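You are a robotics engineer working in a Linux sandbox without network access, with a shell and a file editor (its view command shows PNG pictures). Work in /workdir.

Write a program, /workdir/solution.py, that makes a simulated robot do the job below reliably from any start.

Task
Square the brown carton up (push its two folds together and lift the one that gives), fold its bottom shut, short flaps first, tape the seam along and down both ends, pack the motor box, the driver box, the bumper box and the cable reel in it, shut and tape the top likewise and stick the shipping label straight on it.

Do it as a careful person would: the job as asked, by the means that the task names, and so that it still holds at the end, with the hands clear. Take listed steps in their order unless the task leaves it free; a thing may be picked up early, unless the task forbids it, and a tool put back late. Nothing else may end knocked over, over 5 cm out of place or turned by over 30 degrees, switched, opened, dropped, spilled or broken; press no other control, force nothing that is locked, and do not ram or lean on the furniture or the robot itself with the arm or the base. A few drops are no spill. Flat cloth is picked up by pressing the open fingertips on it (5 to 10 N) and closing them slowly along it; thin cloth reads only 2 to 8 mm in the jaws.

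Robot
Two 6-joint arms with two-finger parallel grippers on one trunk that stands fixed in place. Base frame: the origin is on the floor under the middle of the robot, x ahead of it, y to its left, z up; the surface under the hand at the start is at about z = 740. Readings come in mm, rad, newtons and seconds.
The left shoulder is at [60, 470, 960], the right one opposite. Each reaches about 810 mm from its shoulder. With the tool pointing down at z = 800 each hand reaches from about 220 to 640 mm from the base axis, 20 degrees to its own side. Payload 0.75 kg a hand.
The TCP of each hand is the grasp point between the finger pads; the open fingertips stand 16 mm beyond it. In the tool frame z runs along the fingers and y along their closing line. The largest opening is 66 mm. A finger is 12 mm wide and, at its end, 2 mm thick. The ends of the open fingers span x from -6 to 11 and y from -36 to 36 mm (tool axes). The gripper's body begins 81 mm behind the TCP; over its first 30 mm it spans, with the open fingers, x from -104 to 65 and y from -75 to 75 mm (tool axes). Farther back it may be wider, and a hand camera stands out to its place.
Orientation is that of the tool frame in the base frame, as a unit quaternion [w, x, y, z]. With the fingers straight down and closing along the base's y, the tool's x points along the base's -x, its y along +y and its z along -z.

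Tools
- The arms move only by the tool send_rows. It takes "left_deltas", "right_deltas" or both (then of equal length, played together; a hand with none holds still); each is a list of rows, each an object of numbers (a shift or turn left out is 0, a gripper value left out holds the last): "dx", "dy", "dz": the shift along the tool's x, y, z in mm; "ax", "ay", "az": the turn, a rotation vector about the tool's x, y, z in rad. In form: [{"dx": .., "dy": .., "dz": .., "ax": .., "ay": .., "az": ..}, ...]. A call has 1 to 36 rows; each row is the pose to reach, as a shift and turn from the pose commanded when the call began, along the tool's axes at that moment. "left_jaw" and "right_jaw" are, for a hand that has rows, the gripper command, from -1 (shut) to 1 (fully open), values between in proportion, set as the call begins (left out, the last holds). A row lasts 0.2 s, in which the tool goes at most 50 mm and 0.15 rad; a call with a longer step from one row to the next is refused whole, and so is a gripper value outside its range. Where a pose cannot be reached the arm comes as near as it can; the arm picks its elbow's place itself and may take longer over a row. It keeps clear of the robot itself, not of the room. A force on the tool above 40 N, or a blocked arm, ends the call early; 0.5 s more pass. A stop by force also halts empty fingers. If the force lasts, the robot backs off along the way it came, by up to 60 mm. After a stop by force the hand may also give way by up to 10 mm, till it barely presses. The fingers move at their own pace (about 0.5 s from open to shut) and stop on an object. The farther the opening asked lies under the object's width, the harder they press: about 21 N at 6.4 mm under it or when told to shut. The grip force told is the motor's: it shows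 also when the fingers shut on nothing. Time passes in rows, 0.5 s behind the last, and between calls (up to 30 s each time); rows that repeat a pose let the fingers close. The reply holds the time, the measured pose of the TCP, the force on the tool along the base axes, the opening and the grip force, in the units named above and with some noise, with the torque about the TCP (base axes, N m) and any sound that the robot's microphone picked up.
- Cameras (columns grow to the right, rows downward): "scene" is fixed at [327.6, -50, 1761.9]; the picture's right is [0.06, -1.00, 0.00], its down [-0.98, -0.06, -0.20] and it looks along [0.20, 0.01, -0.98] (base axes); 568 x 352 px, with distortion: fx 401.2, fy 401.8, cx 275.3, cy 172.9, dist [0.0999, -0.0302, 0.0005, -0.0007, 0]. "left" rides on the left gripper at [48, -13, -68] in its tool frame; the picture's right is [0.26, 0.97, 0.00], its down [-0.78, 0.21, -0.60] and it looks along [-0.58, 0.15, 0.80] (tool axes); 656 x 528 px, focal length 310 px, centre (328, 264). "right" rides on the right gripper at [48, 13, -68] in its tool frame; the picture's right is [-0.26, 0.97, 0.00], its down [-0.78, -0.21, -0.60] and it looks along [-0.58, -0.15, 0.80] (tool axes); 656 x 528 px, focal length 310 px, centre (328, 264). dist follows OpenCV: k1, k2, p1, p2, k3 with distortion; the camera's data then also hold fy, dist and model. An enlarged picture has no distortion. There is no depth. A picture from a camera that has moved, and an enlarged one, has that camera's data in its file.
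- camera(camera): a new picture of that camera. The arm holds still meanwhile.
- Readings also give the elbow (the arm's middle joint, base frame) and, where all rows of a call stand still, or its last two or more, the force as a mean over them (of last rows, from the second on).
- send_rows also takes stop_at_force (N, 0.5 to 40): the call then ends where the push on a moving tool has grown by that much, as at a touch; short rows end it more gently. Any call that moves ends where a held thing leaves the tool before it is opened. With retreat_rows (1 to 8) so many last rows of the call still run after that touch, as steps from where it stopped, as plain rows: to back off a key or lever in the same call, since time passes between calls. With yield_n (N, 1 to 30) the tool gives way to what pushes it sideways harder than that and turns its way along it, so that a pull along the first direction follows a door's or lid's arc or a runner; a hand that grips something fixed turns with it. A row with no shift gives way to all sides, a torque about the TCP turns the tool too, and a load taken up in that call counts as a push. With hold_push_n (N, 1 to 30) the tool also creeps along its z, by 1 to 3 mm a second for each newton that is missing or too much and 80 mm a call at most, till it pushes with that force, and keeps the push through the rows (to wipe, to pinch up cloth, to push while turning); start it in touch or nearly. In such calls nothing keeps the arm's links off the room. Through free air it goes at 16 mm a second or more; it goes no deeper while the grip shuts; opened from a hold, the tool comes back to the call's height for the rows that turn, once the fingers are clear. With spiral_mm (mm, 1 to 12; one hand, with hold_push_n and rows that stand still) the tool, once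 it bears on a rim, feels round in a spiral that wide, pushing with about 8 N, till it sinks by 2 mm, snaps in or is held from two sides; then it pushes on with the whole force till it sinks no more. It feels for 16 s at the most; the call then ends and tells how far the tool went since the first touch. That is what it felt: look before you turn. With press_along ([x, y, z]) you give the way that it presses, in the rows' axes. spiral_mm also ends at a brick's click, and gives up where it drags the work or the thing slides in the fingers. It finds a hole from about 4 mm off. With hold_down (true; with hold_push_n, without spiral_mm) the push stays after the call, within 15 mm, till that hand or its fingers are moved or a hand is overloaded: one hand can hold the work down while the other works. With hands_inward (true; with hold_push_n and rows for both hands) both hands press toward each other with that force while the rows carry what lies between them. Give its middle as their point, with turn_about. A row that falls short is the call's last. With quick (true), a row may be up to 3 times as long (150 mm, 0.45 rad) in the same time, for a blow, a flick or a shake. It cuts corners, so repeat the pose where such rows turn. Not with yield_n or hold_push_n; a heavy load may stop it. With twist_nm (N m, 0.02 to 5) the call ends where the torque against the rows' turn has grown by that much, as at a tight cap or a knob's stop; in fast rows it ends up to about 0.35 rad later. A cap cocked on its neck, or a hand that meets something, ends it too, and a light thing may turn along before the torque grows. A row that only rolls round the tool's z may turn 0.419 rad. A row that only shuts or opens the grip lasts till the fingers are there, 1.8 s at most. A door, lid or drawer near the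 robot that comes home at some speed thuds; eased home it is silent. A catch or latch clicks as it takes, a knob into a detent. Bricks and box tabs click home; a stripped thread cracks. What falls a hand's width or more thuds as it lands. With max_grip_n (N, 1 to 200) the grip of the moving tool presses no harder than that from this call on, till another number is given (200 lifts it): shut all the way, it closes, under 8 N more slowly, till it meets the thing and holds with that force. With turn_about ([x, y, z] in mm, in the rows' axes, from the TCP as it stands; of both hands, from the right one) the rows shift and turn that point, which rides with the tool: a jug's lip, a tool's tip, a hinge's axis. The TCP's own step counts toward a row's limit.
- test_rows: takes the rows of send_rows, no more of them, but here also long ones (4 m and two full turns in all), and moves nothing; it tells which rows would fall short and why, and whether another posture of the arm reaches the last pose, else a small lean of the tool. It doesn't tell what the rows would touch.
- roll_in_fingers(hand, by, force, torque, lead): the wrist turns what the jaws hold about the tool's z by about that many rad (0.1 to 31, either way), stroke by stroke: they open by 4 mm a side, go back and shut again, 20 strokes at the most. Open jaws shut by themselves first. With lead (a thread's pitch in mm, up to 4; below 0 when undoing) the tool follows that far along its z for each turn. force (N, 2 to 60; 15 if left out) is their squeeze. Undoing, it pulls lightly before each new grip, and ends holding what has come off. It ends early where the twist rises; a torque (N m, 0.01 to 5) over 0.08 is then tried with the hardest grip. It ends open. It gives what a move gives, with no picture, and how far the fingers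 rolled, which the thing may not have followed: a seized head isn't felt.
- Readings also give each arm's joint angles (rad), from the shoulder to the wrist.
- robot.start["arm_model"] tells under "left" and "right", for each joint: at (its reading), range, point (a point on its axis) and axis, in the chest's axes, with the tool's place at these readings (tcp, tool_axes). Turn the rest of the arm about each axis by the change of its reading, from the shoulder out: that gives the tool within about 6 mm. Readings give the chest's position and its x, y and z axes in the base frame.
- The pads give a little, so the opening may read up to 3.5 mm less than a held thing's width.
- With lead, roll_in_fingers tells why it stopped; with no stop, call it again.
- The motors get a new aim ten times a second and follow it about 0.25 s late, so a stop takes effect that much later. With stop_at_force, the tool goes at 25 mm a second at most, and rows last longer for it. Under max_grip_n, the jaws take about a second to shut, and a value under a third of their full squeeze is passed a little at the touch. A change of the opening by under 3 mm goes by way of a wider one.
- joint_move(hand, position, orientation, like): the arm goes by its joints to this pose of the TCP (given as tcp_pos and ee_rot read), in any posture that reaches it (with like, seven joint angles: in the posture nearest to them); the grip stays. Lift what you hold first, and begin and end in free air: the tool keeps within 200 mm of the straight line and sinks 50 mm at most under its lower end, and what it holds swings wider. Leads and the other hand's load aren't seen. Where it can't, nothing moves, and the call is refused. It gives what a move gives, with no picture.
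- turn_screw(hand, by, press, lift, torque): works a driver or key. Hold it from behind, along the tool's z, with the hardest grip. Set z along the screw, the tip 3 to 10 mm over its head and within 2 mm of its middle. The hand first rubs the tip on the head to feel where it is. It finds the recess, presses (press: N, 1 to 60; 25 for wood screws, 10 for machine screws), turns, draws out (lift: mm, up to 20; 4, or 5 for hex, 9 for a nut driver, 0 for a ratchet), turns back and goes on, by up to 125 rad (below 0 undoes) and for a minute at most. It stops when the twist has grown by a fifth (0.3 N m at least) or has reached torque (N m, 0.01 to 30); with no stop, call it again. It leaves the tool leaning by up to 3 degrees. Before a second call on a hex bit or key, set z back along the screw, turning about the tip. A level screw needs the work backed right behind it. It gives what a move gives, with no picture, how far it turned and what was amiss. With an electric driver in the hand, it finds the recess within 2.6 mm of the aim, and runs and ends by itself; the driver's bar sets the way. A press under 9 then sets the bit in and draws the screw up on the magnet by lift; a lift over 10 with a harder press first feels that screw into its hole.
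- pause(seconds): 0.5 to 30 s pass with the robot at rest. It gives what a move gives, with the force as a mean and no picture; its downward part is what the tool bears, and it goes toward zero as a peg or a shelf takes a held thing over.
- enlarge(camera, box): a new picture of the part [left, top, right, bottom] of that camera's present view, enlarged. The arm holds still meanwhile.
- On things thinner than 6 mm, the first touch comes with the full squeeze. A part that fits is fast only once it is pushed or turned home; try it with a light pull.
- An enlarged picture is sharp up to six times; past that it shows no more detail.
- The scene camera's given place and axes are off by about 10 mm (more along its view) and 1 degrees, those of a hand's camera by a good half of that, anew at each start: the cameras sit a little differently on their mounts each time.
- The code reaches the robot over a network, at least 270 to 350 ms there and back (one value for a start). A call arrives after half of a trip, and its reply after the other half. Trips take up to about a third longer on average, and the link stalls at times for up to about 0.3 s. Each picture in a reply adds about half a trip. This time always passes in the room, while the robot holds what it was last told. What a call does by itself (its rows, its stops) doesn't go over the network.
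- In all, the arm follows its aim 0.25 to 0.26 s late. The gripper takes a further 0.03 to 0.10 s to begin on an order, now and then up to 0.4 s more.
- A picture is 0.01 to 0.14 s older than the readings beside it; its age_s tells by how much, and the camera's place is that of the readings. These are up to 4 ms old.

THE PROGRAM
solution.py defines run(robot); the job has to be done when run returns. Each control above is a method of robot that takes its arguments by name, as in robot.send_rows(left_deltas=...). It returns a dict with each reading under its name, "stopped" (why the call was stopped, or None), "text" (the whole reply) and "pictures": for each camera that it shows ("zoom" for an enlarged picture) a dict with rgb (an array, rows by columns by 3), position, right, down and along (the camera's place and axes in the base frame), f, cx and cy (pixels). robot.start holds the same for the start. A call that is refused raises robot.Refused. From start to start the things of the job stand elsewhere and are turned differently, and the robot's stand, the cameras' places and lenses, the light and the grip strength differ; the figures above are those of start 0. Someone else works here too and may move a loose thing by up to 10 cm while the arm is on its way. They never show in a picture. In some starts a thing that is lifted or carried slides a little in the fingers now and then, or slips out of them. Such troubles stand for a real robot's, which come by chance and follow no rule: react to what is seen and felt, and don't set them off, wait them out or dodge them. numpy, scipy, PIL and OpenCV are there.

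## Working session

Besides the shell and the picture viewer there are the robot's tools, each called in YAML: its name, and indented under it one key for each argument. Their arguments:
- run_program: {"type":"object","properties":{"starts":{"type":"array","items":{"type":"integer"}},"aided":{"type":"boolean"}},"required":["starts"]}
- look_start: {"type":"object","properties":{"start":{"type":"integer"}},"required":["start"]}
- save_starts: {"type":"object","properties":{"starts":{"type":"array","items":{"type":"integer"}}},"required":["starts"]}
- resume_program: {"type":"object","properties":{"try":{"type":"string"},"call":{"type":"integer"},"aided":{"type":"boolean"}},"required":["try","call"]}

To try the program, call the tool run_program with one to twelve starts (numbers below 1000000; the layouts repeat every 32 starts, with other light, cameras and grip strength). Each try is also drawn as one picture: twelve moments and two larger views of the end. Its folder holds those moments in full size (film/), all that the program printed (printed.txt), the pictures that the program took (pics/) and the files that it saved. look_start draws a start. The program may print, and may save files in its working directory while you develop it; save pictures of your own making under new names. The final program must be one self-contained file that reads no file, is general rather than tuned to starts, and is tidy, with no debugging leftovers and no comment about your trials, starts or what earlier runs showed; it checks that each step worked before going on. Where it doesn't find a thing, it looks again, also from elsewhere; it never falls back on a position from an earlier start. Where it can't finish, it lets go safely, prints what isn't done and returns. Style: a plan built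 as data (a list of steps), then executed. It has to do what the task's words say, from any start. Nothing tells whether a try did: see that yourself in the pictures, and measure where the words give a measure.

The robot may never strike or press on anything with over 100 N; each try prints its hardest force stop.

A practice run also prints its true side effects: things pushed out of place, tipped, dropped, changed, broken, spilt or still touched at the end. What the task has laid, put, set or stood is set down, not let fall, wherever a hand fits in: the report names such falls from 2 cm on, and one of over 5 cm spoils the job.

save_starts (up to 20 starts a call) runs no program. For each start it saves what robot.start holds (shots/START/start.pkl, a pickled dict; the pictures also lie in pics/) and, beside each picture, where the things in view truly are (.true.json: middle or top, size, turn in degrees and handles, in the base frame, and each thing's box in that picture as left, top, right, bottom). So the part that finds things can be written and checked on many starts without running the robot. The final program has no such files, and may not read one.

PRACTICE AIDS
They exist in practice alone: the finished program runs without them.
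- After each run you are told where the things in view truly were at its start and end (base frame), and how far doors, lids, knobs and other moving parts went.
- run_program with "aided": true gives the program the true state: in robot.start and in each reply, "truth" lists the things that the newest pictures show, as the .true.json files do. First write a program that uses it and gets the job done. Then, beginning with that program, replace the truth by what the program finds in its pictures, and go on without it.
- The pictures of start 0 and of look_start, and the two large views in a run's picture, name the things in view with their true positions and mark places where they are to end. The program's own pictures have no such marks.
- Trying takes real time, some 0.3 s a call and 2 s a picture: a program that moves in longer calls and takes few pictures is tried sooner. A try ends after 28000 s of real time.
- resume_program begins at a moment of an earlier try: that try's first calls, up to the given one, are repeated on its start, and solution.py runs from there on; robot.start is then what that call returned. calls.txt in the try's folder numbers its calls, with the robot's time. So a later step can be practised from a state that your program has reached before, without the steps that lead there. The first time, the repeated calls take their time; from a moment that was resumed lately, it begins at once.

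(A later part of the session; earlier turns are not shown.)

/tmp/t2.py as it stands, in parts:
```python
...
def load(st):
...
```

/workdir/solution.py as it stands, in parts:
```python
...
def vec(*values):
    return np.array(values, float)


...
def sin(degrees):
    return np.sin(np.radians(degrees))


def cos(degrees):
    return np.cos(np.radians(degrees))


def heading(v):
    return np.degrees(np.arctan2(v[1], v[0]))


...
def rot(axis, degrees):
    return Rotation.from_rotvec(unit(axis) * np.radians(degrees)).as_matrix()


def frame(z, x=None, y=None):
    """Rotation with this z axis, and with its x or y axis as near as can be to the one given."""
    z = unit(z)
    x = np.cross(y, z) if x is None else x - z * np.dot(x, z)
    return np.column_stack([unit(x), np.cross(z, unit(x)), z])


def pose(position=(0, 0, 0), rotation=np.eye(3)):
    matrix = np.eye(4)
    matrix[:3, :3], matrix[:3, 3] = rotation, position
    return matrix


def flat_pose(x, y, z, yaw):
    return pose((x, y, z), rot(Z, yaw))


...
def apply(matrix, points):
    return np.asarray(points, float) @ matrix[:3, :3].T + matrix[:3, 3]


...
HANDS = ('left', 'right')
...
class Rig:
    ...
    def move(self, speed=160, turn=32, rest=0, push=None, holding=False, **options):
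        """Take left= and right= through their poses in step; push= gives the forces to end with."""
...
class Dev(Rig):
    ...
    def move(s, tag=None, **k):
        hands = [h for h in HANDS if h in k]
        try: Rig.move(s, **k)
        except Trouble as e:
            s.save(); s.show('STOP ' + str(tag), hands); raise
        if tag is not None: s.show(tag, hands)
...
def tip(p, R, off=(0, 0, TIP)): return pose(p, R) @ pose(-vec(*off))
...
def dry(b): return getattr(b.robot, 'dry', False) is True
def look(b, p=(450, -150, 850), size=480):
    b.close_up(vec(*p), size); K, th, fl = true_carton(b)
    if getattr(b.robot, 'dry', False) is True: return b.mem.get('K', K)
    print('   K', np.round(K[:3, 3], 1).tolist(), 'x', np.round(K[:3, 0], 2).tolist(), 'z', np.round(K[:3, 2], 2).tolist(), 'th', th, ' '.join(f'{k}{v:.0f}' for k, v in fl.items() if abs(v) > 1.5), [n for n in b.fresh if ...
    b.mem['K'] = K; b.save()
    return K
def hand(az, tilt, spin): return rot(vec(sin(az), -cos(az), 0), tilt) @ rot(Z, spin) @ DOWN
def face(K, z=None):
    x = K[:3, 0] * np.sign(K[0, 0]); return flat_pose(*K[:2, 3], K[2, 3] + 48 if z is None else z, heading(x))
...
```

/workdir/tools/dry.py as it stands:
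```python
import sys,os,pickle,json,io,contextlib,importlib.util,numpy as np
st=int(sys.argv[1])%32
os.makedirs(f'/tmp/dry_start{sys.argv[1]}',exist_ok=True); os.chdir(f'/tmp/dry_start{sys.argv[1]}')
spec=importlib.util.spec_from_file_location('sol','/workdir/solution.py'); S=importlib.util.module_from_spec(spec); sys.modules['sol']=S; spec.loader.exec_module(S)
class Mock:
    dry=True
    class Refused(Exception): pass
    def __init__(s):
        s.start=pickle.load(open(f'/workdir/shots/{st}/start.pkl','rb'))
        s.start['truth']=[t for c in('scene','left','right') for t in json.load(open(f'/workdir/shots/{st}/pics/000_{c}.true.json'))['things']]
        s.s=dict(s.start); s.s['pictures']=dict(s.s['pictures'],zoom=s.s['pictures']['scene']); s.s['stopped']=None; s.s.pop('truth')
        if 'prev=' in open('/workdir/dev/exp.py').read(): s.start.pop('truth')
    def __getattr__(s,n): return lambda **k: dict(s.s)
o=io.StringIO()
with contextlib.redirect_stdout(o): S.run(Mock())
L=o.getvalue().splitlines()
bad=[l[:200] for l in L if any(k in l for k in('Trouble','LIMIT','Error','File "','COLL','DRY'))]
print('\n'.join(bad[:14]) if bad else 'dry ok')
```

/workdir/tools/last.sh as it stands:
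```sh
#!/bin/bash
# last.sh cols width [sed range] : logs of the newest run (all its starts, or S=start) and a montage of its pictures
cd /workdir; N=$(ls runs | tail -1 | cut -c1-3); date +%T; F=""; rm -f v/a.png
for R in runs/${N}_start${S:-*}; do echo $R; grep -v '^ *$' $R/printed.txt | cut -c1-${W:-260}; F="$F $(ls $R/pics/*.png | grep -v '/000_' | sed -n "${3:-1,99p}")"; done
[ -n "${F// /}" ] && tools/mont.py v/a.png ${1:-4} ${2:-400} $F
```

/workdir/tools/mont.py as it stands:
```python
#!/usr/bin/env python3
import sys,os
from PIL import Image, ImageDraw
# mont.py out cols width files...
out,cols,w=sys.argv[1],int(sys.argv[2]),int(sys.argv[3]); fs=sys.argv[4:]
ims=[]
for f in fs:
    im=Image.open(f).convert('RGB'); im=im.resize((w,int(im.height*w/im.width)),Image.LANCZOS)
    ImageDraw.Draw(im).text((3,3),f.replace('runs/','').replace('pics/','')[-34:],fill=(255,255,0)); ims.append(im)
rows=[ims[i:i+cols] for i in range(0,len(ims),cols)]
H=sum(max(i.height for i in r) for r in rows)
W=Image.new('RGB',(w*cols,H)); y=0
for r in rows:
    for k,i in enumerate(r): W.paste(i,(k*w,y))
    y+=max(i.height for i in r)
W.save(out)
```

```bash
cd /workdir; for r in 030 033 034 038; do echo "=== $r"; sed -n '/^def main/,$p' runs/${r}_*/solution.py; done
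```

```text
=== 030
def main(robot):
    b=Dev(robot)
    C0=flat_pose(470,-125,TABLE,0); C=flat_pose(470,-145,TABLE,-20)
    A=lambda C,z: C@tip((0,80,z),frame(lean(-54,35),y=rot(Z,-54)@Y)); B=lambda C,z: C@tip((0,-180,z),DOWN)
    b.travel(left=A(C0,60),right=B(C0,60),left_jaw=-1,right_jaw=-1)
    P=dict(left=-1*Z,right=-1*Z)
    b.move(left=A(C0,12),right=B(C0,16),speed=60); b.move(left=A(C0,8),right=B(C0,11),speed=10,push=P,tag='press')
    b.move(left=A(C,8),right=B(C,11),speed=40,push=P,tag='drag'); b.move(left=A(C,70),right=B(C,70),speed=60)
    K=look(b); t=b.truth['brown carton']; print(t['centre'],t['yaw'])
    if not dry(b): C=flat_pose(*t['centre'][:2],TABLE,t['yaw']+90)
    RL=frame(lean(0,45),x=Y); RR=frame(lean(90,25),x=-X)
    off=vec(4,-1*np.sign(RL[2,1]),16); offR=vec(0,-33,16)
    L=lambda x,z: C@tip((x,55,z),RL,off); R=lambda y,z: C@tip((-25,y,z),RR,offR)
    tl=lambda: apply(inv(C)@b.where('left'),off); tr=lambda: apply(inv(C)@b.where('right'),offR)
    b.travel(left=L(-140,70),right=R(-278,70),left_jaw=-1,right_jaw=1)
    b.move(left=L(-135,15),right=R(-272,15))
    b.move(left=L(-135,0),right=R(-272,0),speed=25,push=dict(left=-4*Z,right=-2*Z),tag='table'); z0=tl()[2]; zr=tr()[2]; print(tl(),tr())
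    b.move(left=L(-135,z0+6),right=R(-272,zr+1),speed=25); print(tl(),tr())
    b.move(left=L(-117,z0+6),speed=20); print(tl())
    b.move(left=L(-117,z0+4),speed=4,push=dict(left=-6*Z),tag='pin'); print(tl())
    b.move(left=L(-117,z0+4),right=R(-256,zr),speed=20,push=dict(left=-14*Z,right=3*Y),tag='touch'); print(tl(),tr())
    def arc(a):
        if a<65: return R(-107-150*cos(a),max(zr,150*sin(a)-6+zr))
        d=np.interp(a,(85,115),(14,29)); r=150-(d-4-4*cos(a))/sin(a)
        return R(-110-r*cos(a)-4*sin(a),zr+8+150*sin(a)-d)
    a0=2
    for a1,f in((25,3*Y),(90,3*Y),(116,2*Y-3*Z)):
        b.move(right=[arc(a) for a in np.linspace(a0,a1,8)[1:]],speed=50,push=dict(right=f),tag=f'arc{a1}'); a0=a1
        look(b)
    b.move(left=[L(-122,z0+9),L(-160,40)],speed=40); look(b)
    b.move(right=[arc(a) for a in np.linspace(116,137,6)[1:]],speed=50,push=dict(right=-4*Z),tag='over'); look(b); b.call('pause',seconds=10)
    b.move(right=[arc(a) for a in np.linspace(137,95,8)[1:]]+[raised(arc(80),30)],speed=60,tag='back'); look(b)
=== 033
def main(robot):
    b=Dev(robot,prev=('030_start10',28)); K=b.mem['K']
    grip=tip((0,77,-94),frame(vec(sin(22),0,cos(22)),y=-Y))
    b.move(left=backed(b.arms['left'].goal,60),right=raised(b.arms['right'].goal,30))
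    yaw0=heading(K[:3,2]); end=vec(420,-145)
    def path(t):
        a=90*min(1,t/0.6); yaw=yaw0+(-130-yaw0)*np.interp(t,(0.3,0.92),(0,1))
        R=rot(Z,yaw)@rot(Y,a)@np.column_stack([Y,Z,X]); up=np.interp(t,(0.25,0.4,0.92,1),(0,1,1,0))
        return pose((*(K[:2,3]+(end-K[:2,3])*min(1,t/0.55)),TABLE+79*cos(a)+124*sin(a)+20*up),R)
    def H(t): return path(t)@pose((0,77,-102),rot(X,max(0,10-150*t)))@pose((0,-77,102))@grip
    b.travel(left=pose((330,150,1000),frame(lean(-60,30),y=rot(Z,-60)@Y)),right=raised(backed(H(0),55),70),right_jaw=0.0)
    b.move(right=[backed(H(0),50),H(0)],speed=70,tag='at'); b.jaws(right=0,rest=3,tag='pinch'); print(H(0)[:3,2]*100)
    for t0,t1 in((0,.6),(.6,1)):
        b.move(right=[H(t) for t in np.linspace(t0,t1,16)[1:]],speed=100,tag=f't{t1}'); look(b); print(path(t1)[:3,3])
    b.jaws(right=30); b.move(right=backed(H(1),70)); F=face(look(b) if not dry(b) else path(1))
    RL,RR=hand(-35,21,-90),hand(100,16,90)
    def S(s,a,out=0): return F@tip((s*(112+out-35*sin(a)+3*cos(a)),20*s,-4+35*cos(a)+3*sin(a)),RL if s<0 else RR)
    b.travel(left=raised(S(-1,0,25),60),right=raised(S(1,0,25),60),left_jaw=-1,right_jaw=-1)
    b.move(left=S(-1,0,20),right=S(1,0,20),tag='out')
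    a0=0
    for a1,t in((90,5),(20,0),(115,8),(40,0),(136,8),(60,0)):
        A=np.linspace(a0,a1,8); a0=a1
        b.move(left=[S(-1,a) for a in A],right=[S(1,a) for a in A],speed=40,tag=f'a{a1}')
        if t: b.call('pause',seconds=t)
        look(b)
=== 034
def main(robot):
    b=Dev(robot,prev=('033_start10',39)); F=face(b.mem['K'])
    def S(s,a,up=0):
        ln=np.interp(a,(45,110),(30,0)); R=rot(X,16)@rot(Y,-s*ln)@hand(0,0,90); be=max(a,24+ln)
        i=76*sin(a)-22*sin(be)-3*cos(be); z=76*cos(a)-22*cos(be)+3*sin(be)
        return F@tip((s*(112-i),18,z-4+up),R)
    for s,seq in((1,((45,0),(90,6),(25,0),(138,8),(70,0))),(-1,((138,12),(70,0)))):
        b.travel(right=S(s,0,45),right_jaw=-1); b.move(right=S(s,0,6),speed=60); b.move(right=S(s,3),speed=10,push=dict(right=-7*Z),tag='on')
        a0=3
        for a1,t in seq:
            A=np.linspace(a0,a1,10); f=-6*Z*(a1>a0); a0=a1
            b.move(right=[S(s,a) for a in A],speed=50,push=dict(right=f),tag=f'a{a1}')
            if t: b.call('pause',seconds=t)
            look(b)
        b.move(right=S(s,70,90)); F=face(look(b))
=== 038
def main(robot):
    b=Dev(robot,prev=('034_start10',66)); F=face(b.mem['K'])
    def S(s,w,z): return F@tip((s*(114-w/2),18,z-4),rot(X,16)@hand(0,0,90))
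    for s,w in ((-1,25),(1,20)):
        b.travel(right=S(s,60,50),right_jaw=1); b.move(right=S(s,60,-33),speed=40,push=dict(right=-4*Z))
        b.move(right=S(s,w,-33),right_jaw=w/33-1,speed=40,rest=6,push=dict(right=-3*Z),tag=f'w{w}')
        look(b); b.call('pause',seconds=6)
        b.move(right=S(s,45,-25),right_jaw=.5,speed=40); b.move(right=S(s,50,60),speed=60); F=face(look(b))
    b.move(right=S(1,50,110))
    def S(s,a,out=0): return F@tip((-40,s*(77+out-60*sin(a)+7*cos(a)),60*cos(a)+4*sin(a)),hand(-10,38,0) if s>0 else hand(125,50,125))
    b.travel(left=raised(S(1,0,20),40),right=raised(S(-1,0,20),40),left_jaw=-1,right_jaw=-1); b.move(left=S(1,0,12),right=S(-1,0,12),tag='out')
    a0=0
    for a1,t in ((25,0),(55,0),(90,4),(50,0)):
        A=np.linspace(a0,a1,6); f=7*min(1,a1/40)*(a1>a0); a0=a1
        b.move(left=[S(1,a) for a in A],right=[S(-1,a) for a in A],speed=40,push={h:F[:3,:3]@vec(0,-s*cos(a1),-sin(a1))*f for h,s in(('left',1),('right',-1))},tag=f'a{a1}')
        if t: b.call('pause',seconds=t)
        K=look(b)
    b.move(left=raised(S(1,50),50),right=raised(S(-1,50,20),50)); F=face(K)
    L=lambda z: F@tip((-75,0,z),hand(0,38,0))
    G=flat_pose(504,-513,769,5)@pose((36.5,9.5,0))
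    grip=pose((-78,-26,-2),frame(lean(0,25),y=Y)); b.mem['grip']=grip; b.mem['G']=G
    b.travel(right=raised(backed(G@grip,90),150)); b.travel(right=backed(G@grip,90),left=L(70),left_jaw=.35,right_jaw=1); b.view('left')
    b.move(left=L(30),speed=40); b.move(left=L(4),speed=20,push=dict(left=-15*Z),tag='hold'); look(b); b.view('left')
    b.move(right=G@grip,speed=60,tag='at'); b.jaws(right=0,rest=4,tag='shut')
    b.arms['right'].load=(3.0,apply(inv(grip),(0,-5,0)))
    b.move(right=raised(G@grip,60),speed=40,rest=5,tag='lift'); b.move(right=raised(G@grip,200)); b.view('right')
    if not dry(b): regrip(b)
    b.save()
```

```bash
cd /workdir; for r in 044 046 049 050; do echo "=== $r"; sed -n '/^def main/,$p' runs/${r}_*/solution.py; done; grep -n "def close_up" -A22 dev/old_core.py
```

```text
=== 044
def main(robot):
    b=Dev(robot,prev=('038_start10',103)); F=face(b.mem['K']); G=b.mem['G']
    V=lambda x,z: F[:3,:3]@vec(x,0,z); L=b.arms['left'].goal
    grip=pose((-76,-26,-2),frame(lean(0,25),y=-Y)); b.mem['grip']=grip
    b.move(right=raised(b.arms['right'].goal,120)); b.arms['right'].adrift=True
    b.travel(right=raised(backed(G@grip,90),120)); print(b.arms['right'].q_goal)
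    b.move(right=backed(G@grip,90)); b.view('right')
    b.move(right=G@grip,speed=60,tag='at'); b.jaws(right=0,rest=4,tag='shut')
    b.arms['right'].load=(3.0,apply(inv(grip),(0,-5,0)))
    b.move(right=raised(G@grip,70),speed=40,rest=3,tag='lift'); b.move(right=raised(G@grip,260)); b.view('right')
    if not dry(b): grip=regrip(b)
    else: grip=pose((-72,-26,-2),frame(lean(0,42),y=-Y))
    gun=lambda *a: gunpose(F,grip,*a)
    b.travel(right=gun(150,60,20,-100),tag='turned'); b.view('right')
    if not dry(b): grip=regrip(b)
    b.arms['right'].contact=apply(inv(grip),ROLLER); b.arms['right'].load=(3.0,apply(inv(grip),(0,-5,0)))
    b.move(right=[gun(150,0,30),gun(136,-42,32)],speed=60); roller(b,F)
    P=dict(right=V(-6,0),left=V(4,-15))
    b.move(right=gun(126,-42,35),left=L,speed=15,push=P,rest=3,tag='wall'); roller(b,F); b.view('right'); guninfo(b)
    b.move(right=gun(126,-6,33),left=L,speed=20,push=P); roller(b,F)
    b.move(right=[gun(124,24,28),gun(108,22,22)],left=L,speed=30,push=dict(left=V(0,-15))); roller(b,F)
    b.move(right=gun(105,14,20),speed=20,push=dict(right=V(-1,-8)),tag='land'); roller(b,F)
    b.move(right=gun(20,14,0),speed=40,push=dict(right=V(-1,-8)),tag='roll'); roller(b,F); b.view('right'); guninfo(b)
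    H=F@tip((-30,56,2),hand(-60,47,-60))
    b.move(left=[raised(L,25),raised(H,25)],left_jaw=-.4,speed=80)
    b.move(left=H,speed=30,push=dict(left=V(0,-12)),tag='hop')
    b.move(right=[gun(-50,14,-15),gun(-100,14,-25)],speed=40,push=dict(right=V(1,-7)),tag='roll'); roller(b,F)
    b.move(right=[gun(-108,22,-35),gun(-134,16,-48),gun(-134,-10,-55)],speed=30); roller(b,F)
    P=dict(right=V(6,0),left=V(-3,-12))
    b.move(right=gun(-126,-10,-58),left=H,speed=15,push=P,rest=3,tag='near'); roller(b,F)
    b.move(right=gun(-126,-45,-58),left=H,speed=20,push=P,tag='down'); roller(b,F); b.view('right'); guninfo(b); look(b,size=400)
    b.move(right=gun(-134,-48,-55),left=H,speed=20,push=dict(left=V(0,-12))); roller(b,F)
    for k in ((-136,-52,-40),(-140,-56,-30),(-150,-56,-22),(-165,-56,-15),(-180,-50,-15),(-195,-45,-15),(-205,-20,-15),(-205,40,-15)):
        b.move(right=gun(*k),speed=30); roller(b,F)
        if 'snap' in (b.reading.get('heard') or ''): break
    b.move(right=[gun(-185,0,-20),gun(-185,50,-15),gun(-100,70,0,-150)],speed=80)
    b.move(left=raised(H,60),speed=60)
    b.travel(left=aim(b,'left',apply(F,(-260,70,90)),apply(F,(-114,0,10)))); b.hlook('left',apply(F,(-114,0,-20)),160); look(b,size=300)
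=== 046
def main(robot):
    b=Dev(robot,prev=('044_start10',116)); F=face(b.mem['K']); G=b.mem['G']; grip=b.mem['grip']
    V=lambda x,z: F[:3,:3]@vec(x,0,z); L=b.arms['left'].goal
    gun=lambda *a: gunpose(F,grip,*a)
    b.adopt('right'); b.jump('right',gun(150,50,15,-90))
    b.arms['right'].contact=apply(inv(grip),ROLLER); b.arms['right'].load=(3.0,apply(inv(grip),(0,-5,0)))
    b.move(right=[gun(142,0,16),gun(136,-42,20)],speed=60); roller(b,F)
    P=dict(right=V(-6,0),left=V(4,-15))
    b.move(right=gun(126,-42,24),left=L,speed=15,push=P,rest=3,tag='wall'); roller(b,F); b.view('right'); guninfo(b)
    b.move(right=gun(126,-6,20),left=L,speed=20,push=P); roller(b,F)
    b.move(right=[gun(124,24,15),gun(90,22,12)],left=L,speed=30,push=dict(left=V(0,-15))); roller(b,F)
    b.move(right=gun(90,14,12),speed=20,push=dict(right=V(-1,-8)),tag='land'); roller(b,F)
    b.move(right=gun(20,14,-5),speed=40,push=dict(right=V(-1,-8)),tag='roll'); roller(b,F); b.view('right'); guninfo(b)
    H=F@tip((-30,56,2),hand(-60,47,-60))
    b.move(left=[raised(L,25),raised(H,25)],left_jaw=-.4,speed=80)
    b.move(left=H,speed=30,push=dict(left=V(0,-12)),tag='hop')
    b.move(right=[gun(-50,14,-15),gun(-100,14,-25)],speed=40,push=dict(right=V(1,-7)),tag='roll'); roller(b,F)
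    b.move(right=[gun(-108,22,-35),gun(-134,16,-48),gun(-134,-10,-55)],speed=30); roller(b,F)
    P=dict(right=V(6,0),left=V(-3,-12))
    b.move(right=gun(-126,-10,-58),left=H,speed=15,push=P,rest=3,tag='near'); roller(b,F)
    b.move(right=gun(-126,-45,-58),left=H,speed=20,push=P,tag='down'); roller(b,F); b.view('right'); guninfo(b); look(b,size=400)
    b.move(right=gun(-134,-48,-55),left=H,speed=20,push=dict(left=V(0,-12))); roller(b,F)
    for k in ((-136,-52,-40),(-140,-56,-30),(-150,-56,-22),(-165,-56,-15),(-180,-50,-15),(-195,-45,-15),(-205,-20,-15),(-205,40,-15)):
        b.move(right=gun(*k),speed=30); roller(b,F)
        if 'snap' in (b.reading.get('heard') or ''): break
    b.move(right=[gun(-185,0,-20),gun(-185,50,-15),gun(-100,70,0,-150)],speed=80)
    b.move(left=raised(H,60),speed=60)
    b.travel(left=aim(b,'left',apply(F,(-260,70,90)),apply(F,(-114,0,10)))); b.hlook('left',apply(F,(-114,0,-20)),160); look(b,size=300)

=== 049
def main(robot):
    if robot.start['time']>100 or os.environ.get('FLIP'): return flip(robot)
    b=Dev(robot); G=flat_pose(504,-513,769,5)@pose((36.5,9.5,0)); N=apply(G,(100,-50,0))
    b.travel(right=pose((628,-560,860),DOWN)); b.hlook('right',N,110); b.close_up(N,130)
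    def L(x,z,p=28): return tip((x,100,815+z),frame(lean(0,90-p),y=Z))
    def see(): b.close_up(vec(570,100,830),220); b.view('left'); print([(n,t.get('centre'),t.get('size'),t.get('yaw'),t.get('tilt')) for n,t in b.fresh.items() if 'label' in n])
    b.travel(left=L(500,60),left_jaw=-.3); b.move(left=L(530,0),speed=60,tag='pre'); see()
    b.move(left=L(560,0),speed=30,tag='in'); b.jaws(left=0,rest=3,tag='shut'); see()
    b.move(left=L(560,15),speed=20,tag='lift'); see()
    b.move(left=L(560,40),speed=20,tag='lift'); see()
    b.move(left=L(500,70),speed=30,tag='back'); see()
    b.travel(right=aim(b,'right',vec(520,-120,900),vec(540,100,900))); b.hlook('right',vec(540,100,860),220)
    b.move(left=L(570,15),speed=30,tag='over'); b.hlook('right',vec(600,100,830),220); b.jaws(left=16,rest=3); b.hlook('right',vec(600,100,830),220)
    b.move(left=L(520,15),speed=30,tag='out'); b.hlook('right',vec(600,100,830),220); see()

=== 050
def main(robot):
    b=Dev(robot,prev=('047_start10',127)); F=face(b.mem['K']); G=b.mem['G']; grip=b.mem['grip']; H=b.arms['left'].goal
    V=lambda x,z: F[:3,:3]@vec(x,0,z); gun=lambda *a: gunpose(F,grip,*a)
    for f,z,a,y in ((4,-3,-62,8),(7,0,-62,11),(7,-32,-62,11),(7,-20,-82,11),(9,-5,-82,13),(9,-32,-82,13)):
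        b.move(right=gun(-126,z,a,y),left=H,speed=15,push=dict(right=V(f,0),left=V(-f/2,-12)),rest=3); roller(b,F); h=b.reading.get('heard')
        if z==-32:
            b.view('right'); guninfo(b)
            if h: break
    b.view('left')
    b.move(right=gun(-134,-48,-62),left=H,speed=30,push=dict(left=V(0,-12)))
    b.move(right=[gun(-160,-50,-30),gun(-175,0,-20),gun(-175,50,-15),gun(-100,70,0,-150)],speed=80)
    b.move(left=raised(H,60),speed=60)
    b.travel(left=aim(b,'left',apply(F,(-260,70,90)),apply(F,(-114,0,10)))); b.hlook('left',apply(F,(-114,0,-20)),160)
    R=b.arms['right']; R.contact=np.zeros(3)
    nose=vec(117,0,-29); down=G@pose(grip[:3,3],frame(lean(0,25),y=-Y))
    def lay(t): return pose(apply(G,nose+rot(Y,t)@(grip[:3,3]-nose)),down[:3,:3])
    b.travel(right=raised(lay(27),150)); b.move(right=raised(lay(27),10)); R.load=(1.5,R.load[1])
    b.move(right=[lay(t) for t in (27,18,9,0)],speed=40,push=dict(right=-3*Z),tag='laid'); R.load=(0,R.load[1])
    b.move(right=down,right_jaw=1,rest=3); b.move(right=raised(backed(down,90),60)); b.view('right'); print(b.fresh.get('red tape gun'))
    c=F[:2,3]; h0=heading(F[:,0])
    def P(hd,lift,phi,out=0):
        psi=58*(1-phi/90); C=flat_pose(*c,847+lift,hd)@pose(rotation=rot(X,phi))
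        return dict(left=tip(apply(C,(-114-out,0,0)),hand(-35,48,-35)),right=C@tip((118+out,0,0),frame(vec(-cos(psi),0,-sin(psi)),y=Y)))
    def go(L,f,**k):
        ps=[P(*l) for l in L]; d=vec(cos(L[-1][0]),sin(L[-1][0]),0)*f
        b.move(**{h:[p[h] for p in ps] for h in HANDS},push=dict(left=d,right=-d),**k)
    b.travel(left=raised(P(h0,0,0,25)["left"],80),right=F@tip((126,-60,50),hand(180,0,180) if 0 else frame(vec(-.1,.3,-1),y=Y)),left_jaw=-1); b.move(right=F@tip((128,0,10),frame(vec(-.15,0,-1),y=Y))); go([(h0,0,0,8)],0,speed=60,tag='out'); go([(h0,0,0)],9,speed=20,rest=6,tag='squeeze'); look(b)
    for z in (5,12,25): go([(h0,z,0)],9,speed=20,tag='up'); K=look(b,size=330)
    if K[2,3]<875:
        go([(h0,25,0,6)],0); go([(h0,0,0,6)],0); go([(h0,0,0)],16,speed=20,rest=6,tag='squeeze')
        for z in (10,25): go([(h0,z,0)],16,speed=20,tag='up'); K=look(b,size=330)
        b.view('left'); b.view('right')
        if K[2,3]<875 and not dry(b): return
    f=norm(b.arms['left'].push)
    go([(-50,40,0),(-63,55,0)],f,speed=60,tag='up'); look(b)
    for a in (0,60,120): go([(-63,55,a+k) for k in range(5,61,5)],f,tag='roll'); K=look(b)
    if K[2,2]<.5 and not dry(b): return
    go([(-55,0,180),(-48,-25,180),(-48,-42,180)],f,speed=50,tag='down'); look(b)
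    go([(-48,-40,180)],0,rest=4); go([(-48,-40,180,25)],0,speed=40); go([(-48,60,180,40)],0); look(b)

335:    def close_up(self, point, size):
336-        """An enlarged scene picture that shows size mm around this point."""
337-        whole = self.scene_view(self.robot.start['pictures']['scene'])
338-        limit = vec(*whole.rgb.shape[1::-1])
339-        share = min(1, size * whole.focal[0] / apply(inv(whole.place), point)[2] / limit[1])
340-        corner = np.clip(whole.pixels(point) - share * limit / 2, 0, (1 - share) * limit)
341-        return self.view('scene', [*corner, *(corner + share * limit)])
```

View /workdir/start0/pics/000_scene.png

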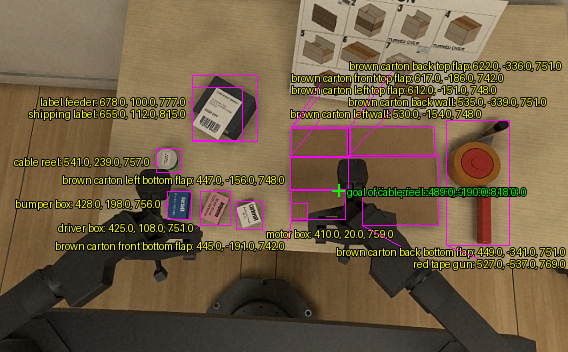

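```bash
cd /workdir; grep -v '^ *$' runs/050_start10/printed.txt | cut -c1-230 | tail -32; ls runs/050_start10 runs/050_start10/pics | head -70; cat /tmp/t6.py; cat dev/coll.py
```

```text
   HEARD 128 rip heard: rip
   roller [-122.8   -0.5   -2. ] axis [  0.  -57.3   1.8]
   roller [-114.8    3.3    5.5] axis [ -0.5 -57.3   2.2]
   HEARD 130 rip, rip heard: rip, rip
   roller [-114.3    4.   -27.1] axis [ -0.7 -57.3   2. ]
   gun  centre [ 6.4 -3.7  1.7] handle [ 4.5  9.3 -1. ] yaw -39.0 tilt 87 []
   HEARD 134 snap heard: snap
[141 t=336] laid |r p[472 -534 771] e[4.5 -1.4 9.1] F[-9 2 19] w21.8
{'name': 'red tape gun', 'centre': [515.0, -515.0, 769.0], 'size': [307.0, 125.0, 58.0], 'yaw': 5.0, 'tilt': 0, 'foot_top_z': [740.0, 798.0], 'handles': [[424.0, -541.0, 769.0]]}
[147 t=350] out |l p[316 -62 859] e[0.7 -0.7 1.1] F[-3 6 2] w0.0 |r p[535 -212 860] e[-1.5 1.1 -0.4] F[-12 -4 0] w66.1
[148 t=352] squeeze |l p[323 -65 859] e[0.7 0.1 1.6] F[-11 15 4] w0.0 |r p[531 -213 863] e[0.9 -4.2 2.1] F[24 -2 0] w66.1
   K [427.6, -136.5, 864.0] x [0.84, -0.54, 0.0] z [0.0, 0.0, -1.0] th 88.2 lB90 bB90 rB90 fB90 
[150 t=354] up |l p[322 -67 864] e[0.1 -1.4 0.9] F[-10 6 -5] w0.0 |r p[531 -213 874] e[1.5 -4. 8.2] F[5 -9 -2] w66.1
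   K [427.9, -136.8, 868.1] x [0.84, -0.54, 0.0] z [-0.0, -0.0, -1.0] th 88.2 lB90 bB90 rB90 fB90 
[152 t=356] up |l p[322 -67 871] e[-0.6 -1.7 1.6] F[-10 6 -4] w0.0 |r p[531 -213 875] e[1.3 -4.1 2.3] F[14 -4 -3] w66.1
   K [427.2, -137.8, 872.4] x [0.84, -0.54, -0.03] z [-0.03, 0.01, -1.0] th 88.2 lB90 bB90 rB90 fB90 
[154 t=358] up |l p[323 -66 884] e[0.4 -0.1 1.5] F[-8 6 -4] w0.0 |r p[532 -212 892] e[1.8 -3.5 6.8] F[5 -8 -4] w66.1
   K [428.0, -135.8, 887.3] x [0.84, -0.54, -0.01] z [-0.01, 0.01, -1.0] th 88.2 lB90 bB90 rB90 fB90 
[156 t=361] up |l p[366 -27 912] e[1.3 1.7 -1.1] F[-1 3 -4] w0.0 |r p[484 -253 916] e[0.5 -3. 0.3] F[13 -8 -1] w66.1
   K [427.0, -136.7, 864.0] x [0.46, -0.89, -0.0] z [0.0, 0.0, -1.0] th 88.2 lB90 bB90 rB90 fB90 
[158 t=364] roll |l p[366 -28 917] e[1.6 0.6 4. ] F[-1 2 -1] w0.0 |r p[480 -254 912] e[-2.5 3.9 7.3] F[-2 -7 7] w65.2
   K [441.5, -129.2, 864.0] x [0.45, -0.89, -0.0] z [0.0, 0.0, -1.0] th 88.2 lB90 bB90 rB90 fB90 
[160 t=368] roll |l p[365 -29 918] e[0.7 -0.1 5.7] F[-2 2 -2] w0.0 |r p[487 -246 902] e[-3.5 7.4 -3.1] F[-7 -7 1] w66.1
   K [450.3, -121.0, 864.9] x [0.55, -0.84, 0.01] z [0.0, -0.01, -1.0] th 88.2 lB90 bB90 rB90 fB90 
[162 t=372] roll |l p[365 -29 920] e[0.7 -0.2 6.9] F[-2 3 -2] w0.0 |r p[479 -245 916] e[-4.4 4.4 0.7] F[11 -4 0] w66.1
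   K [450.2, -119.2, 864.0] x [0.55, -0.83, -0.0] z [0.0, 0.0, -1.0] th 88.2 lB90 bB90 rB90 fB90 
runs/050_start10:
calls.txt
film
film.png
pics
printed.txt
solution.py
state.pkl

runs/050_start10/pics:
171_right.json
171_right.png
173_left.json
173_left.png
179_zoom.json
179_zoom.png
186_right.json
186_right.png
192_zoom.json
192_zoom.png
194_zoom.json
194_zoom.png
196_zoom.json
196_zoom.png
198_zoom.json
198_zoom.png
200_zoom.json
200_zoom.png
202_zoom.json
202_zoom.png
205_zoom.json
205_zoom.png
207_zoom.json
207_zoom.png
__name__='x'; exec(open('/tmp/t2.py').read())
GOODS={'motor box':('white',box_shape,(52,48,38)),'driver box':('pink',box_shape,(72,48,22)),'bumper box':('blue',box_shape,(66,46,32)),'cable reel':('white green',reel_shape,(54,54,34))}
OUT=[]
for st in (3,6,7,8,11,18):
    rig,V,T=load(st)
    c=Thing('carton','brown orange',carton_shape,[2]+[0]*8,6.6); tr=c.place=true_flat(T)@pose((0,-75,6.6),LYING); spot(V[0],c,40,[0])
    W=V[1:2]+V[5:15]; s=calibrate(rig,[(v,c) for v in W],((70,True),(35,True),(12,True),(5,False),(3,False)))
    for v in V: rig.develop(v)
    D=c.place@inv(tr); ts=[c]
    for n,(col,sh,sz) in GOODS.items():
        t=Thing(n,col,sh,sz); t.place=D@flat_pose(*T[n]['centre'],T[n]['yaw']); ts.append(t)
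    g=Thing('gun','red orange',gun_shape); n='red tape gun'; g.place=D@flat_pose(*T[n]['centre'],T[n]['yaw'])@pose((36.5,9.5,0))
    f=Thing('feeder','white dark',lambda: label_shape()+feeder_shape()); n='shipping label'; f.place=raised(D@flat_pose(*T[n]['centre'],T[n]['yaw']+90),.5)
    l=Thing('leaf','white brown orange',leaflet_shape,[120]); l.place=pose((720,-200,TABLE)); sc=[spot(V[0],l,200,range(-24,25,4),c.solids()),spot(V[0],l,60,range(-6,7,2),c.solids())]; l.form[0]=270; refine(l,V[:1]); refine(l,V[1:],rounds=FINE)
    ts+=[g,f,l]; V=V[1:]
    S=[(v,t) for v in V for t in ts if len(Edges(v,t,2,False,[]).index)>10]
    t0=time.time(); e0=rig.errors; s=calibrate(rig,S,((8,False),(5,False),(3,False))); print(st,np.mean(s).round(2),'t %.1f'%(time.time()-t0))
    for h in HANDS:
        U=[v for v in V if v.camera==h]; OUT.append((st,h,np.median([v.rgb for v in U],0).astype(np.uint8),rig.arms[h].mount,rig.arms[h].told_mount@small_pose(e0[:30].reshape(2,15)[HANDS.index(h),9:]),U[0].focal[0]))
pickle.dump(OUT,open('/tmp/fing.pkl','wb'))
# offline clearance tools; exec after src
import itertools
exec(open('/workdir/src/a_core.py').read())
np.set_printoptions(precision=1, suppress=True, linewidth=200)
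def tip(p, R, off=(0, 0, TIP)): return pose(p, R) @ pose(-vec(*off))
def lean(az, tilt): return vec(cos(az) * sin(tilt), sin(az) * sin(tilt), -cos(tilt))
DOWN = frame(-Z, y=Y)
def hand(az, tilt, spin): return rot(vec(sin(az), -cos(az), 0), tilt) @ rot(Z, spin) @ DOWN
def block(x, y, z, M=np.eye(4)):
    lo, hi = np.array([x, y, z], float).T
    return M @ pose((lo + hi) / 2), np.abs(hi - lo) / 2
def hand_blocks(h, w):
    s = 1 if h == 'left' else -1
    B = [block((-20, 20), (-76, 76), (-96, -70)), block((40, 65), (-13 * s - 14, -13 * s + 14), (-92, -68)), block((20, 50), (-13 * s - 6, -13 * s + 6), (-105, -80)),
         block((-115, -45), (-26, 26), (-135, -90)), block((-60, -20), (-15, 15), (-150, -110)), block((-24, 24), (-32, 32), (-220, -96))]
    for k in (1, -1):
        for d in (25, 40, 55, 70, 86): B.append(block((-min(30, 5 + .4 * d), min(30, 7 + .38 * d)), (k * w / 2, k * (w / 2 + min(32, 2 + .445 * d))), (16 - d - 2, 16 - d + 2)))
    return B
def surface(B, step=12):
    P = []
    for M, h in B:
        g = np.array(list(itertools.product(*[np.linspace(-1, 1, max(2, int(2 * v / step) + 2)) for v in h])))
        P.append(apply(M, g[(np.abs(g) == 1).sum(1) >= 2] * h))
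    return np.vstack(P)
def sdf(P, B):
    o = 1e9
    for M, h in B:
        d = np.abs((P - M[:3, 3]) @ M[:3, :3]) - h
        o = min(o, (norm(np.maximum(d, 0), axis=1) + np.minimum(d.max(1), 0)).min())
    return o
def carton_blocks(F, short=0, long=(0, 0), depth=172):
    """F: frame on the middle of the closed top face (z=0 at long flap hinge)"""
    B = [block((-114, 114), (s * 75, s * 79), (-depth, 0), F) for s in (1, -1)] + [block((s * 110, s * 114), (-79, 79), (-depth, -4), F) for s in (1, -1)]
    for s, a in zip((1, -1), long): B.append(block((-107, 107), (-2, 2), (0, 76), F @ pose((0, s * 77, 0), rot(X, s * a))))
    if short is not None:
        for s in (1, -1): B.append(block((-2, 2), (-72, 72), (0, 76), F @ pose((s * 112, 0, -4), rot(Y, -s * short))))
    return B
ROOM = [block((-200, 205), (-800, 800), (0, 863)), block((0, 1000), (-800, 800), (700, 740))]
ARMS = {h: Arm(h) for h in HANDS}
def margin(h, M, up=0):
    """reach margin in mm-like units, and joints"""
    a = ARMS[h]; q = a.postures(M)
    r = 604 - norm(M[:3, 3] - M[:3, 2] * HAND_LENGTH - a.shoulder)
    if not q: return r - 12, None
    q = q[up]
    return min(r - 12, 150 * (np.minimum(q - Q_MIN, Q_MAX - q) - vec(.05, .03, .03, .15, .15, .15)).min(), 100 * (abs(q[4]) - .25)), q
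def score(h, items, w, P=None, up=0):
    P = surface(hand_blocks(h, w)) if P is None else P
    m = min(margin(h, M, up)[0] for M, B in items)
    if m < -15: return m, m, 0
    c = min(sdf(apply(M, P), B + ROOM) for M, B in items)
    return min(m + 8, c), m, c
def search(h, make, w=0, azs=range(-180, 180, 15), tilts=range(0, 66, 5), spins=range(-180, 180, 15), n=6):
    P = surface(hand_blocks(h, w))
    R = sorted(((score(h, make(hand(*k)), w, P), k) for k in itertools.product(azs, tilts, spins)), reverse=True)
    for s, k in R[:n]: print(h, k, np.round(s))
def apart(ML, MR, wl=0, wr=0):
    return min(sdf(apply(inv(B) @ A, surface(hand_blocks(a, wa))), hand_blocks(b, wb)) for a, A, wa, b, B, wb in (('left', ML, wl, 'right', MR, wr), ('right', MR, wr, 'left', ML, wl)))
def trace(h, poses, tag=''):
    for up in (0, 1):
        r = [margin(h, M, up) for M in poses]
        if any(q is None for m, q in r): print(tag, 'unreachable', [int(m) for m, q in r if q is None][:9]); return
        Q = np.array([q for m, q in r]); jump = np.abs(np.diff(Q, axis=0)).max()
        if jump < 3: print(tag, 'up', up, 'margin', int(min(m for m, q in r)), 'step %.2f' % jump, 'q3', Q[[0, -1], 3], 'q4', Q[[0, -1], 4], 'min|q4| %.2f' % np.abs(Q[:, 4]).min(), 'q5', Q[[0, -1], 5])
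def climb(f, x0, step, n=400, seed=0):
    g = np.random.default_rng(seed); x = vec(*x0); best = f(x)
    for i in range(n):
        y = x + g.normal(size=len(x)) * step * (g.random(len(x)) < .4) * (1 - .85 * i / n); v = f(y)
        if v[0] > best[0]: x, best = y, v
    print(np.round(x).astype(int).tolist(), np.round(best[0], 1), np.round(best[1]).astype(int).tolist()); return x
def soft(v, k=4): return -k * np.log(np.exp(-np.clip(v, -200, 200) / k).sum()), v
```

```bash
cd /workdir; tools/mont.py v/a.png 3 520 runs/050_start10/pics/{192,198,200}_zoom.png runs/050_start10/pics/{171_right,173_left,179_zoom}.png; ls runs/050_start10/film; python3 - <<'E'
import pickle,numpy as np
np.set_printoptions(precision=0,suppress=True,linewidth=220)
L=pickle.load(open('/workdir/dev/layouts.pkl','rb'))
print(type(L)); print(L[0])
E
```

```text
00_262s.png
01_276s.png
02_276s.png
03_292s.png
04_308s.png
05_308s.png
06_330s.png
07_330s.png
08_348s.png
09_368s.png
10_368s.png
11_372s.png
<class 'dict'>
{'table': (np.float64(326.0), np.float64(-768.0), np.float64(392.0)), 'leaflet': (722, -276, -5), 'gun': (566, -527, -1), 'flat': (530, -188, 2), 'label': (655.0, 112.0, -28.0), 'goods': {'motor box': (410.0, 20.0, -157.0), 'driver box': (425.0, 108.0, 159.0), 'bumper box': (428.0, 198.0, 180.0), 'cable reel': (541.0, 239.0, 179.0)}}
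```

View /workdir/v/a.png

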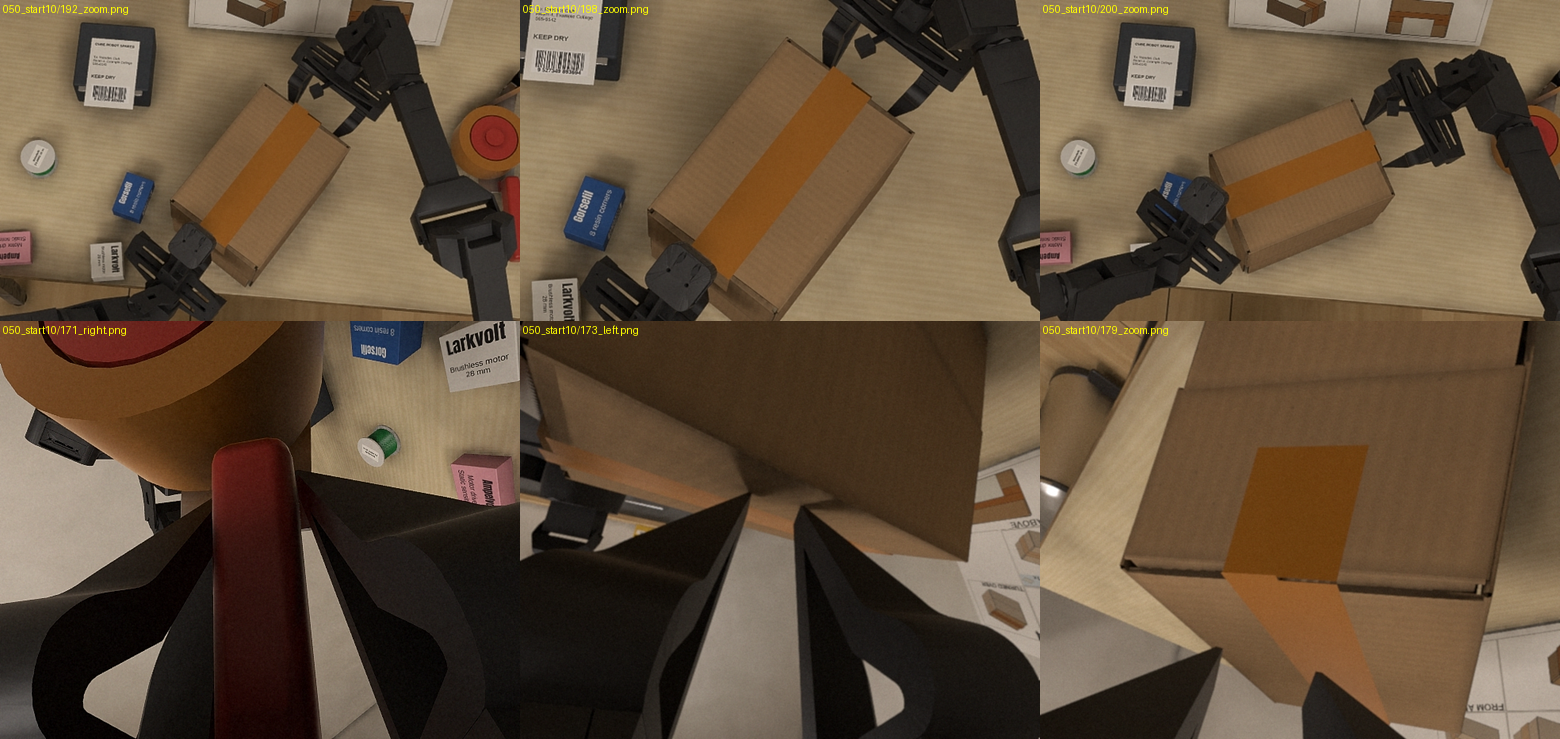

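```bash
cd /workdir; sed '/^def main/,$d' runs/050_start10/solution.py > dev/old_all.py
cat > tools/mko.sh <<'E'
#!/bin/bash
cd /workdir; cat dev/old_all.py > solution.py; tee dev/exp.py >> solution.py; python3 tools/dry_old.py 10
E
chmod +x tools/mko.sh; cp tools/dry.py tools/dry_old.py
tools/mko.sh <<'E'
def main(robot):
    b=Dev(robot,prev=('050_start10',157)); F=face(b.mem['K']); c=F[:2,3]; h0=heading(F[:,0])
    def P(hd,lift,phi,out=0):
        psi=58*(1-phi/90); C=flat_pose(*c,847+lift,hd)@pose(rotation=rot(X,phi))
        return dict(left=tip(apply(C,(-114-out,0,0)),hand(-35,48,-35)),right=C@tip((118+out,0,0),frame(vec(-cos(psi),0,-sin(psi)),y=Y)))
    def go(L,f,**k):
        ps=[P(*l) for l in L]; d=vec(cos(L[-1][0]),sin(L[-1][0]),0)*f
        b.move(**{h:[p[h] for p in ps] for h in HANDS},push=dict(left=d,right=-d),**k)
    go([(h0,55,0,0)],0,rest=4); go([(h0,55,0,8)],0); go([(h0,0,0,8)],0,speed=60,tag='out'); go([(h0,0,0)],12,speed=10,rest=3,tag='squeeze')
    go([(h0,55,0)],12,speed=60,tag='up'); K=look(b)
    if K[2,3]<890 and not dry(b): return
    for a in range(0,180,30): go([(-63,55,a+k) for k in range(5,31,5)],12,tag='roll'); K=look(b)
    if K[2,2]<.5 and not dry(b): return
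    go([(-60,0,180),(-60,-25,180),(-60,-40,180)],12,speed=40,tag='down'); look(b)
    go([(-60,-40,180)],0,rest=4); go([(-60,-40,180,25)],0,speed=40); go([(-60,60,180,40)],0); look(b)
E
```

```text
dry ok
```

resume_program:
  try: "050_start10"
  call: 157
  aided: true

```text
start 10: the program ran to its end; ended at 370 s after 6 calls; force stops 0; side effects: spares carton back bottom is still touched; spares carton front bottom is still touched; picture: runs/052_start10/film.png
truly, at the start (base frame, mm): brown carton middle [470.0, -125.0, 742.0], turned -90.0 degrees; motor box middle [311.0, 81.0, 759.0], turned -171.0 degrees; brown carton inside top [428.0, -125.0, 818.0], turned -90.0 degrees; driver box middle [320.0, 238.0, 751.0], turned 98.0 degrees; bumper box middle [414.0, 36.0, 756.0], turned -30.0 degrees; cable reel middle [467.0, 207.0, 757.0], turned -19.0 degrees; shipping label middle [600.0, 100.0, 815.0], turned -90.0 degrees; brown carton left bottom flap middle [388.0, -90.0, 748.0], turned to 0.0 degrees (shut 90.0, open 0.0); brown carton front bottom flap middle [384.0, -125.0, 742.0], turned to 0.0 degrees (shut 90.0, open 0.0); brown carton back bottom flap middle [384.0, -275.0, 751.0], turned to 0.0 degrees (shut 90.0, open 0.0); brown carton left wall middle [470.0, -90.0, 748.0], turned to 2.0 degrees (shut 90.0, open 0.0); brown carton back wall middle [470.0, -275.0, 751.0], turned to 178.0 degrees (shut 90.0, open 0.0); label feeder middle [626.0, 100.0, 777.0], turned -90.0 degrees; brown carton left top flap middle [552.0, -90.0, 748.0], turned to 0.0 degrees (shut 90.0, open 0.0); brown carton front top flap middle [556.0, -125.0, 742.0], turned to 0.0 degrees (shut 90.0, open 0.0); brown carton back top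 flap middle [556.0, -275.0, 751.0], turned to 0.0 degrees (shut 90.0, open 0.0)
truly, at the end (base frame, mm): brown carton middle [491.0, -94.0, 864.0], turned 120.0 degrees; motor box middle [311.0, 81.0, 759.0], turned -171.0 degrees; brown carton inside top [424.0, -133.0, 906.0], turned 120.0 degrees; driver box middle [320.0, 238.0, 751.0], turned 98.0 degrees; bumper box middle [417.0, 51.0, 756.0], turned -15.0 degrees; cable reel middle [467.0, 207.0, 757.0], turned -19.0 degrees; shipping label middle [600.0, 100.0, 815.0], turned -90.0 degrees; brown carton right bottom flap middle [385.0, -68.0, 908.0], turned to 90.0 degrees (shut 90.0, open 0.0); brown carton left bottom flap middle [461.0, -194.0, 908.0], turned to 90.0 degrees (shut 90.0, open 0.0); brown carton left wall middle [479.0, -228.0, 864.0], turned to 88.2 degrees (shut 90.0, open 0.0); brown carton right wall middle [367.0, -34.0, 864.0], turned to 88.2 degrees (shut 90.0, open 0.0); brown carton back bottom flap middle [389.0, -149.0, 912.0], turned to 90.0 degrees (shut 90.0, open 0.0); brown carton front bottom flap middle [458.0, -114.0, 912.0], turned to 90.3 degrees (shut 90.0, open 0.0); brown carton left top flap middle [479.0, -228.0, 782.0], turned to 0.0 degrees (shut 90.0, open 0.0); brown carton right top flap middle [367.0, -34.0, 782.0], turned to -0.0 degrees (shut 90.0, open 0.0); brown carton back wall middle [356.0, -168.0, 864.0], turned to 91.8 degrees (shut 90.0, open 0.0)
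truly, parts that move: brown carton left bottom flap turns from 90 (shut) to 0 (open) degrees: 0 at the start, 0 to 90.2 on the way, 90 at the end; brown carton front bottom flap turns from 90 (shut) to 0 (open) degrees: 0 at the start, 0 to 90.3 on the way, 90.3 at the end; brown carton back bottom flap turns from 90 (shut) to 0 (open) degrees: 0 at the start, 0 to 90.2 on the way, 90 at the end; brown carton left wall turns from 90 (shut) to 0 (open) degrees: 2 at the start, 2 to 88.2 on the way, 88.2 at the end; brown carton back wall turns from 90 (shut) to 0 (open) degrees: 178 at the start, 91.8 to 178 on the way, 91.8 at the end; brown carton left top flap turns from 90 (shut) to 0 (open) degrees: 0 at the start, 0 to 0 on the way, 0 at the end; brown carton front top flap turns from 90 (shut) to 0 (open) degrees: 0 at the start, 0 to 3 on the way, 0.4 at the end; brown carton back top flap turns from 90 (shut) to 0 (open) degrees: 0 at the start, -1.3 to 1.4 on the way, 0.3 at the end
```

```bash
cd /workdir; tools/last.sh 3 500
```

```text
18:58:58
runs/052_start10
[160 t=366] out |l p[364 -20 857] e[2.1 1.3 -0.4] F[0 -1 2] w0.0 |r p[489 -255 860] e[0.9 0.9 -0.6] F[1 1 3] w66.1
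[161 t=368] squeeze |l p[368 -28 855] e[3.1 0.6 -2.3] F[-10 19 3] w0.0 |r p[485 -255 857] e[0.4 -5.4 -3.4] F[15 -12 -3] w66.1
[162 t=370] up |l p[368 -32 922] e[2.9 -3.4 9.6] F[-6 11 -2] w0.0 |r p[484 -252 917] e[-0.6 -2.9 1.7] F[4 -11 -3] w66.1
   K [423.0, -131.3, 864.0] x [0.5, -0.87, -0.0] z [-0.0, -0.0, -1.0] th 88.2 lB90 bB90 rB90 fB90 
```

View /workdir/v/a.png

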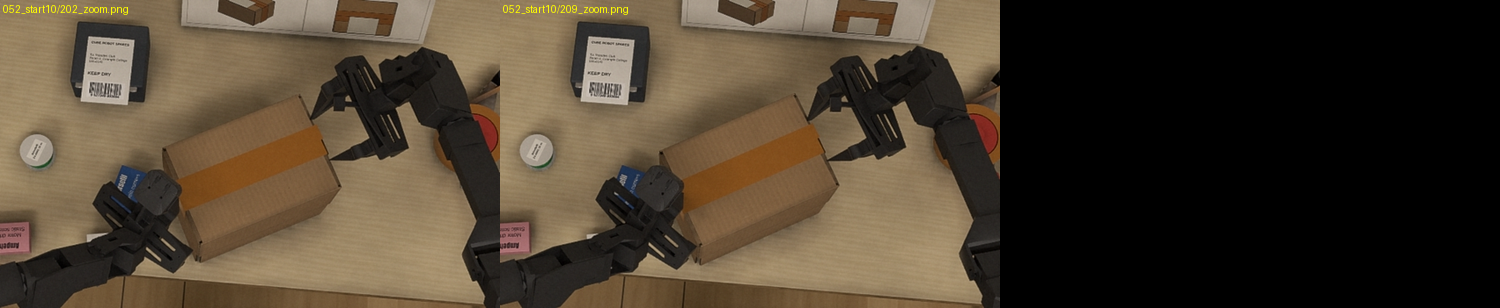

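```bash
cd /workdir; tools/mko.sh <<'E'
def main(robot):
    b=Dev(robot,prev=('050_start10',157)); F=face(b.mem['K']); c=F[:2,3]; h0=heading(F[:,0])
    def P(hd,lift,phi,out=0):
        psi=58*(1-phi/90); C=flat_pose(*c,847+lift,hd)@pose(rotation=rot(X,phi))
        return dict(left=tip(apply(C,(-114-out,0,0)),hand(-35,48,-35)),right=C@tip((118+out,0,0),frame(vec(-cos(psi),0,-sin(psi)),y=Y)))
    def go(L,f,**k):
        ps=[P(*l) for l in L]; d=vec(cos(L[-1][0]),sin(L[-1][0]),0)*f
        b.move(**{h:[p[h] for p in ps] for h in HANDS},push=dict(left=d,right=-d),**k)
    go([(h0,55,0,0)],0,rest=4); go([(h0,55,0,8)],0); go([(h0,0,0,8)],0,speed=60,tag='out'); go([(h0,0,0)],12,speed=10,rest=3,tag='squeeze')
    for z,v in ((10,20),(20,20),(30,20),(40,20),(55,20)):
        go([(h0,z,0)],12,speed=v,tag=f'up{z}'); K=look(b,size=330)
    if K[2,3]<890 and not dry(b): return
    for a in range(0,180,30): go([(-63,55,a+k) for k in range(5,31,5)],12,tag='roll',speed=20,turn=15); K=look(b)
    if K[2,2]<.5 and not dry(b): return
    go([(-60,0,180),(-60,-25,180),(-60,-40,180)],12,speed=40,tag='down'); look(b)
    go([(-60,-40,180)],0,rest=4); go([(-60,-40,180,25)],0,speed=40); go([(-60,60,180,40)],0); look(b)
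E
```

```text
dry ok
```

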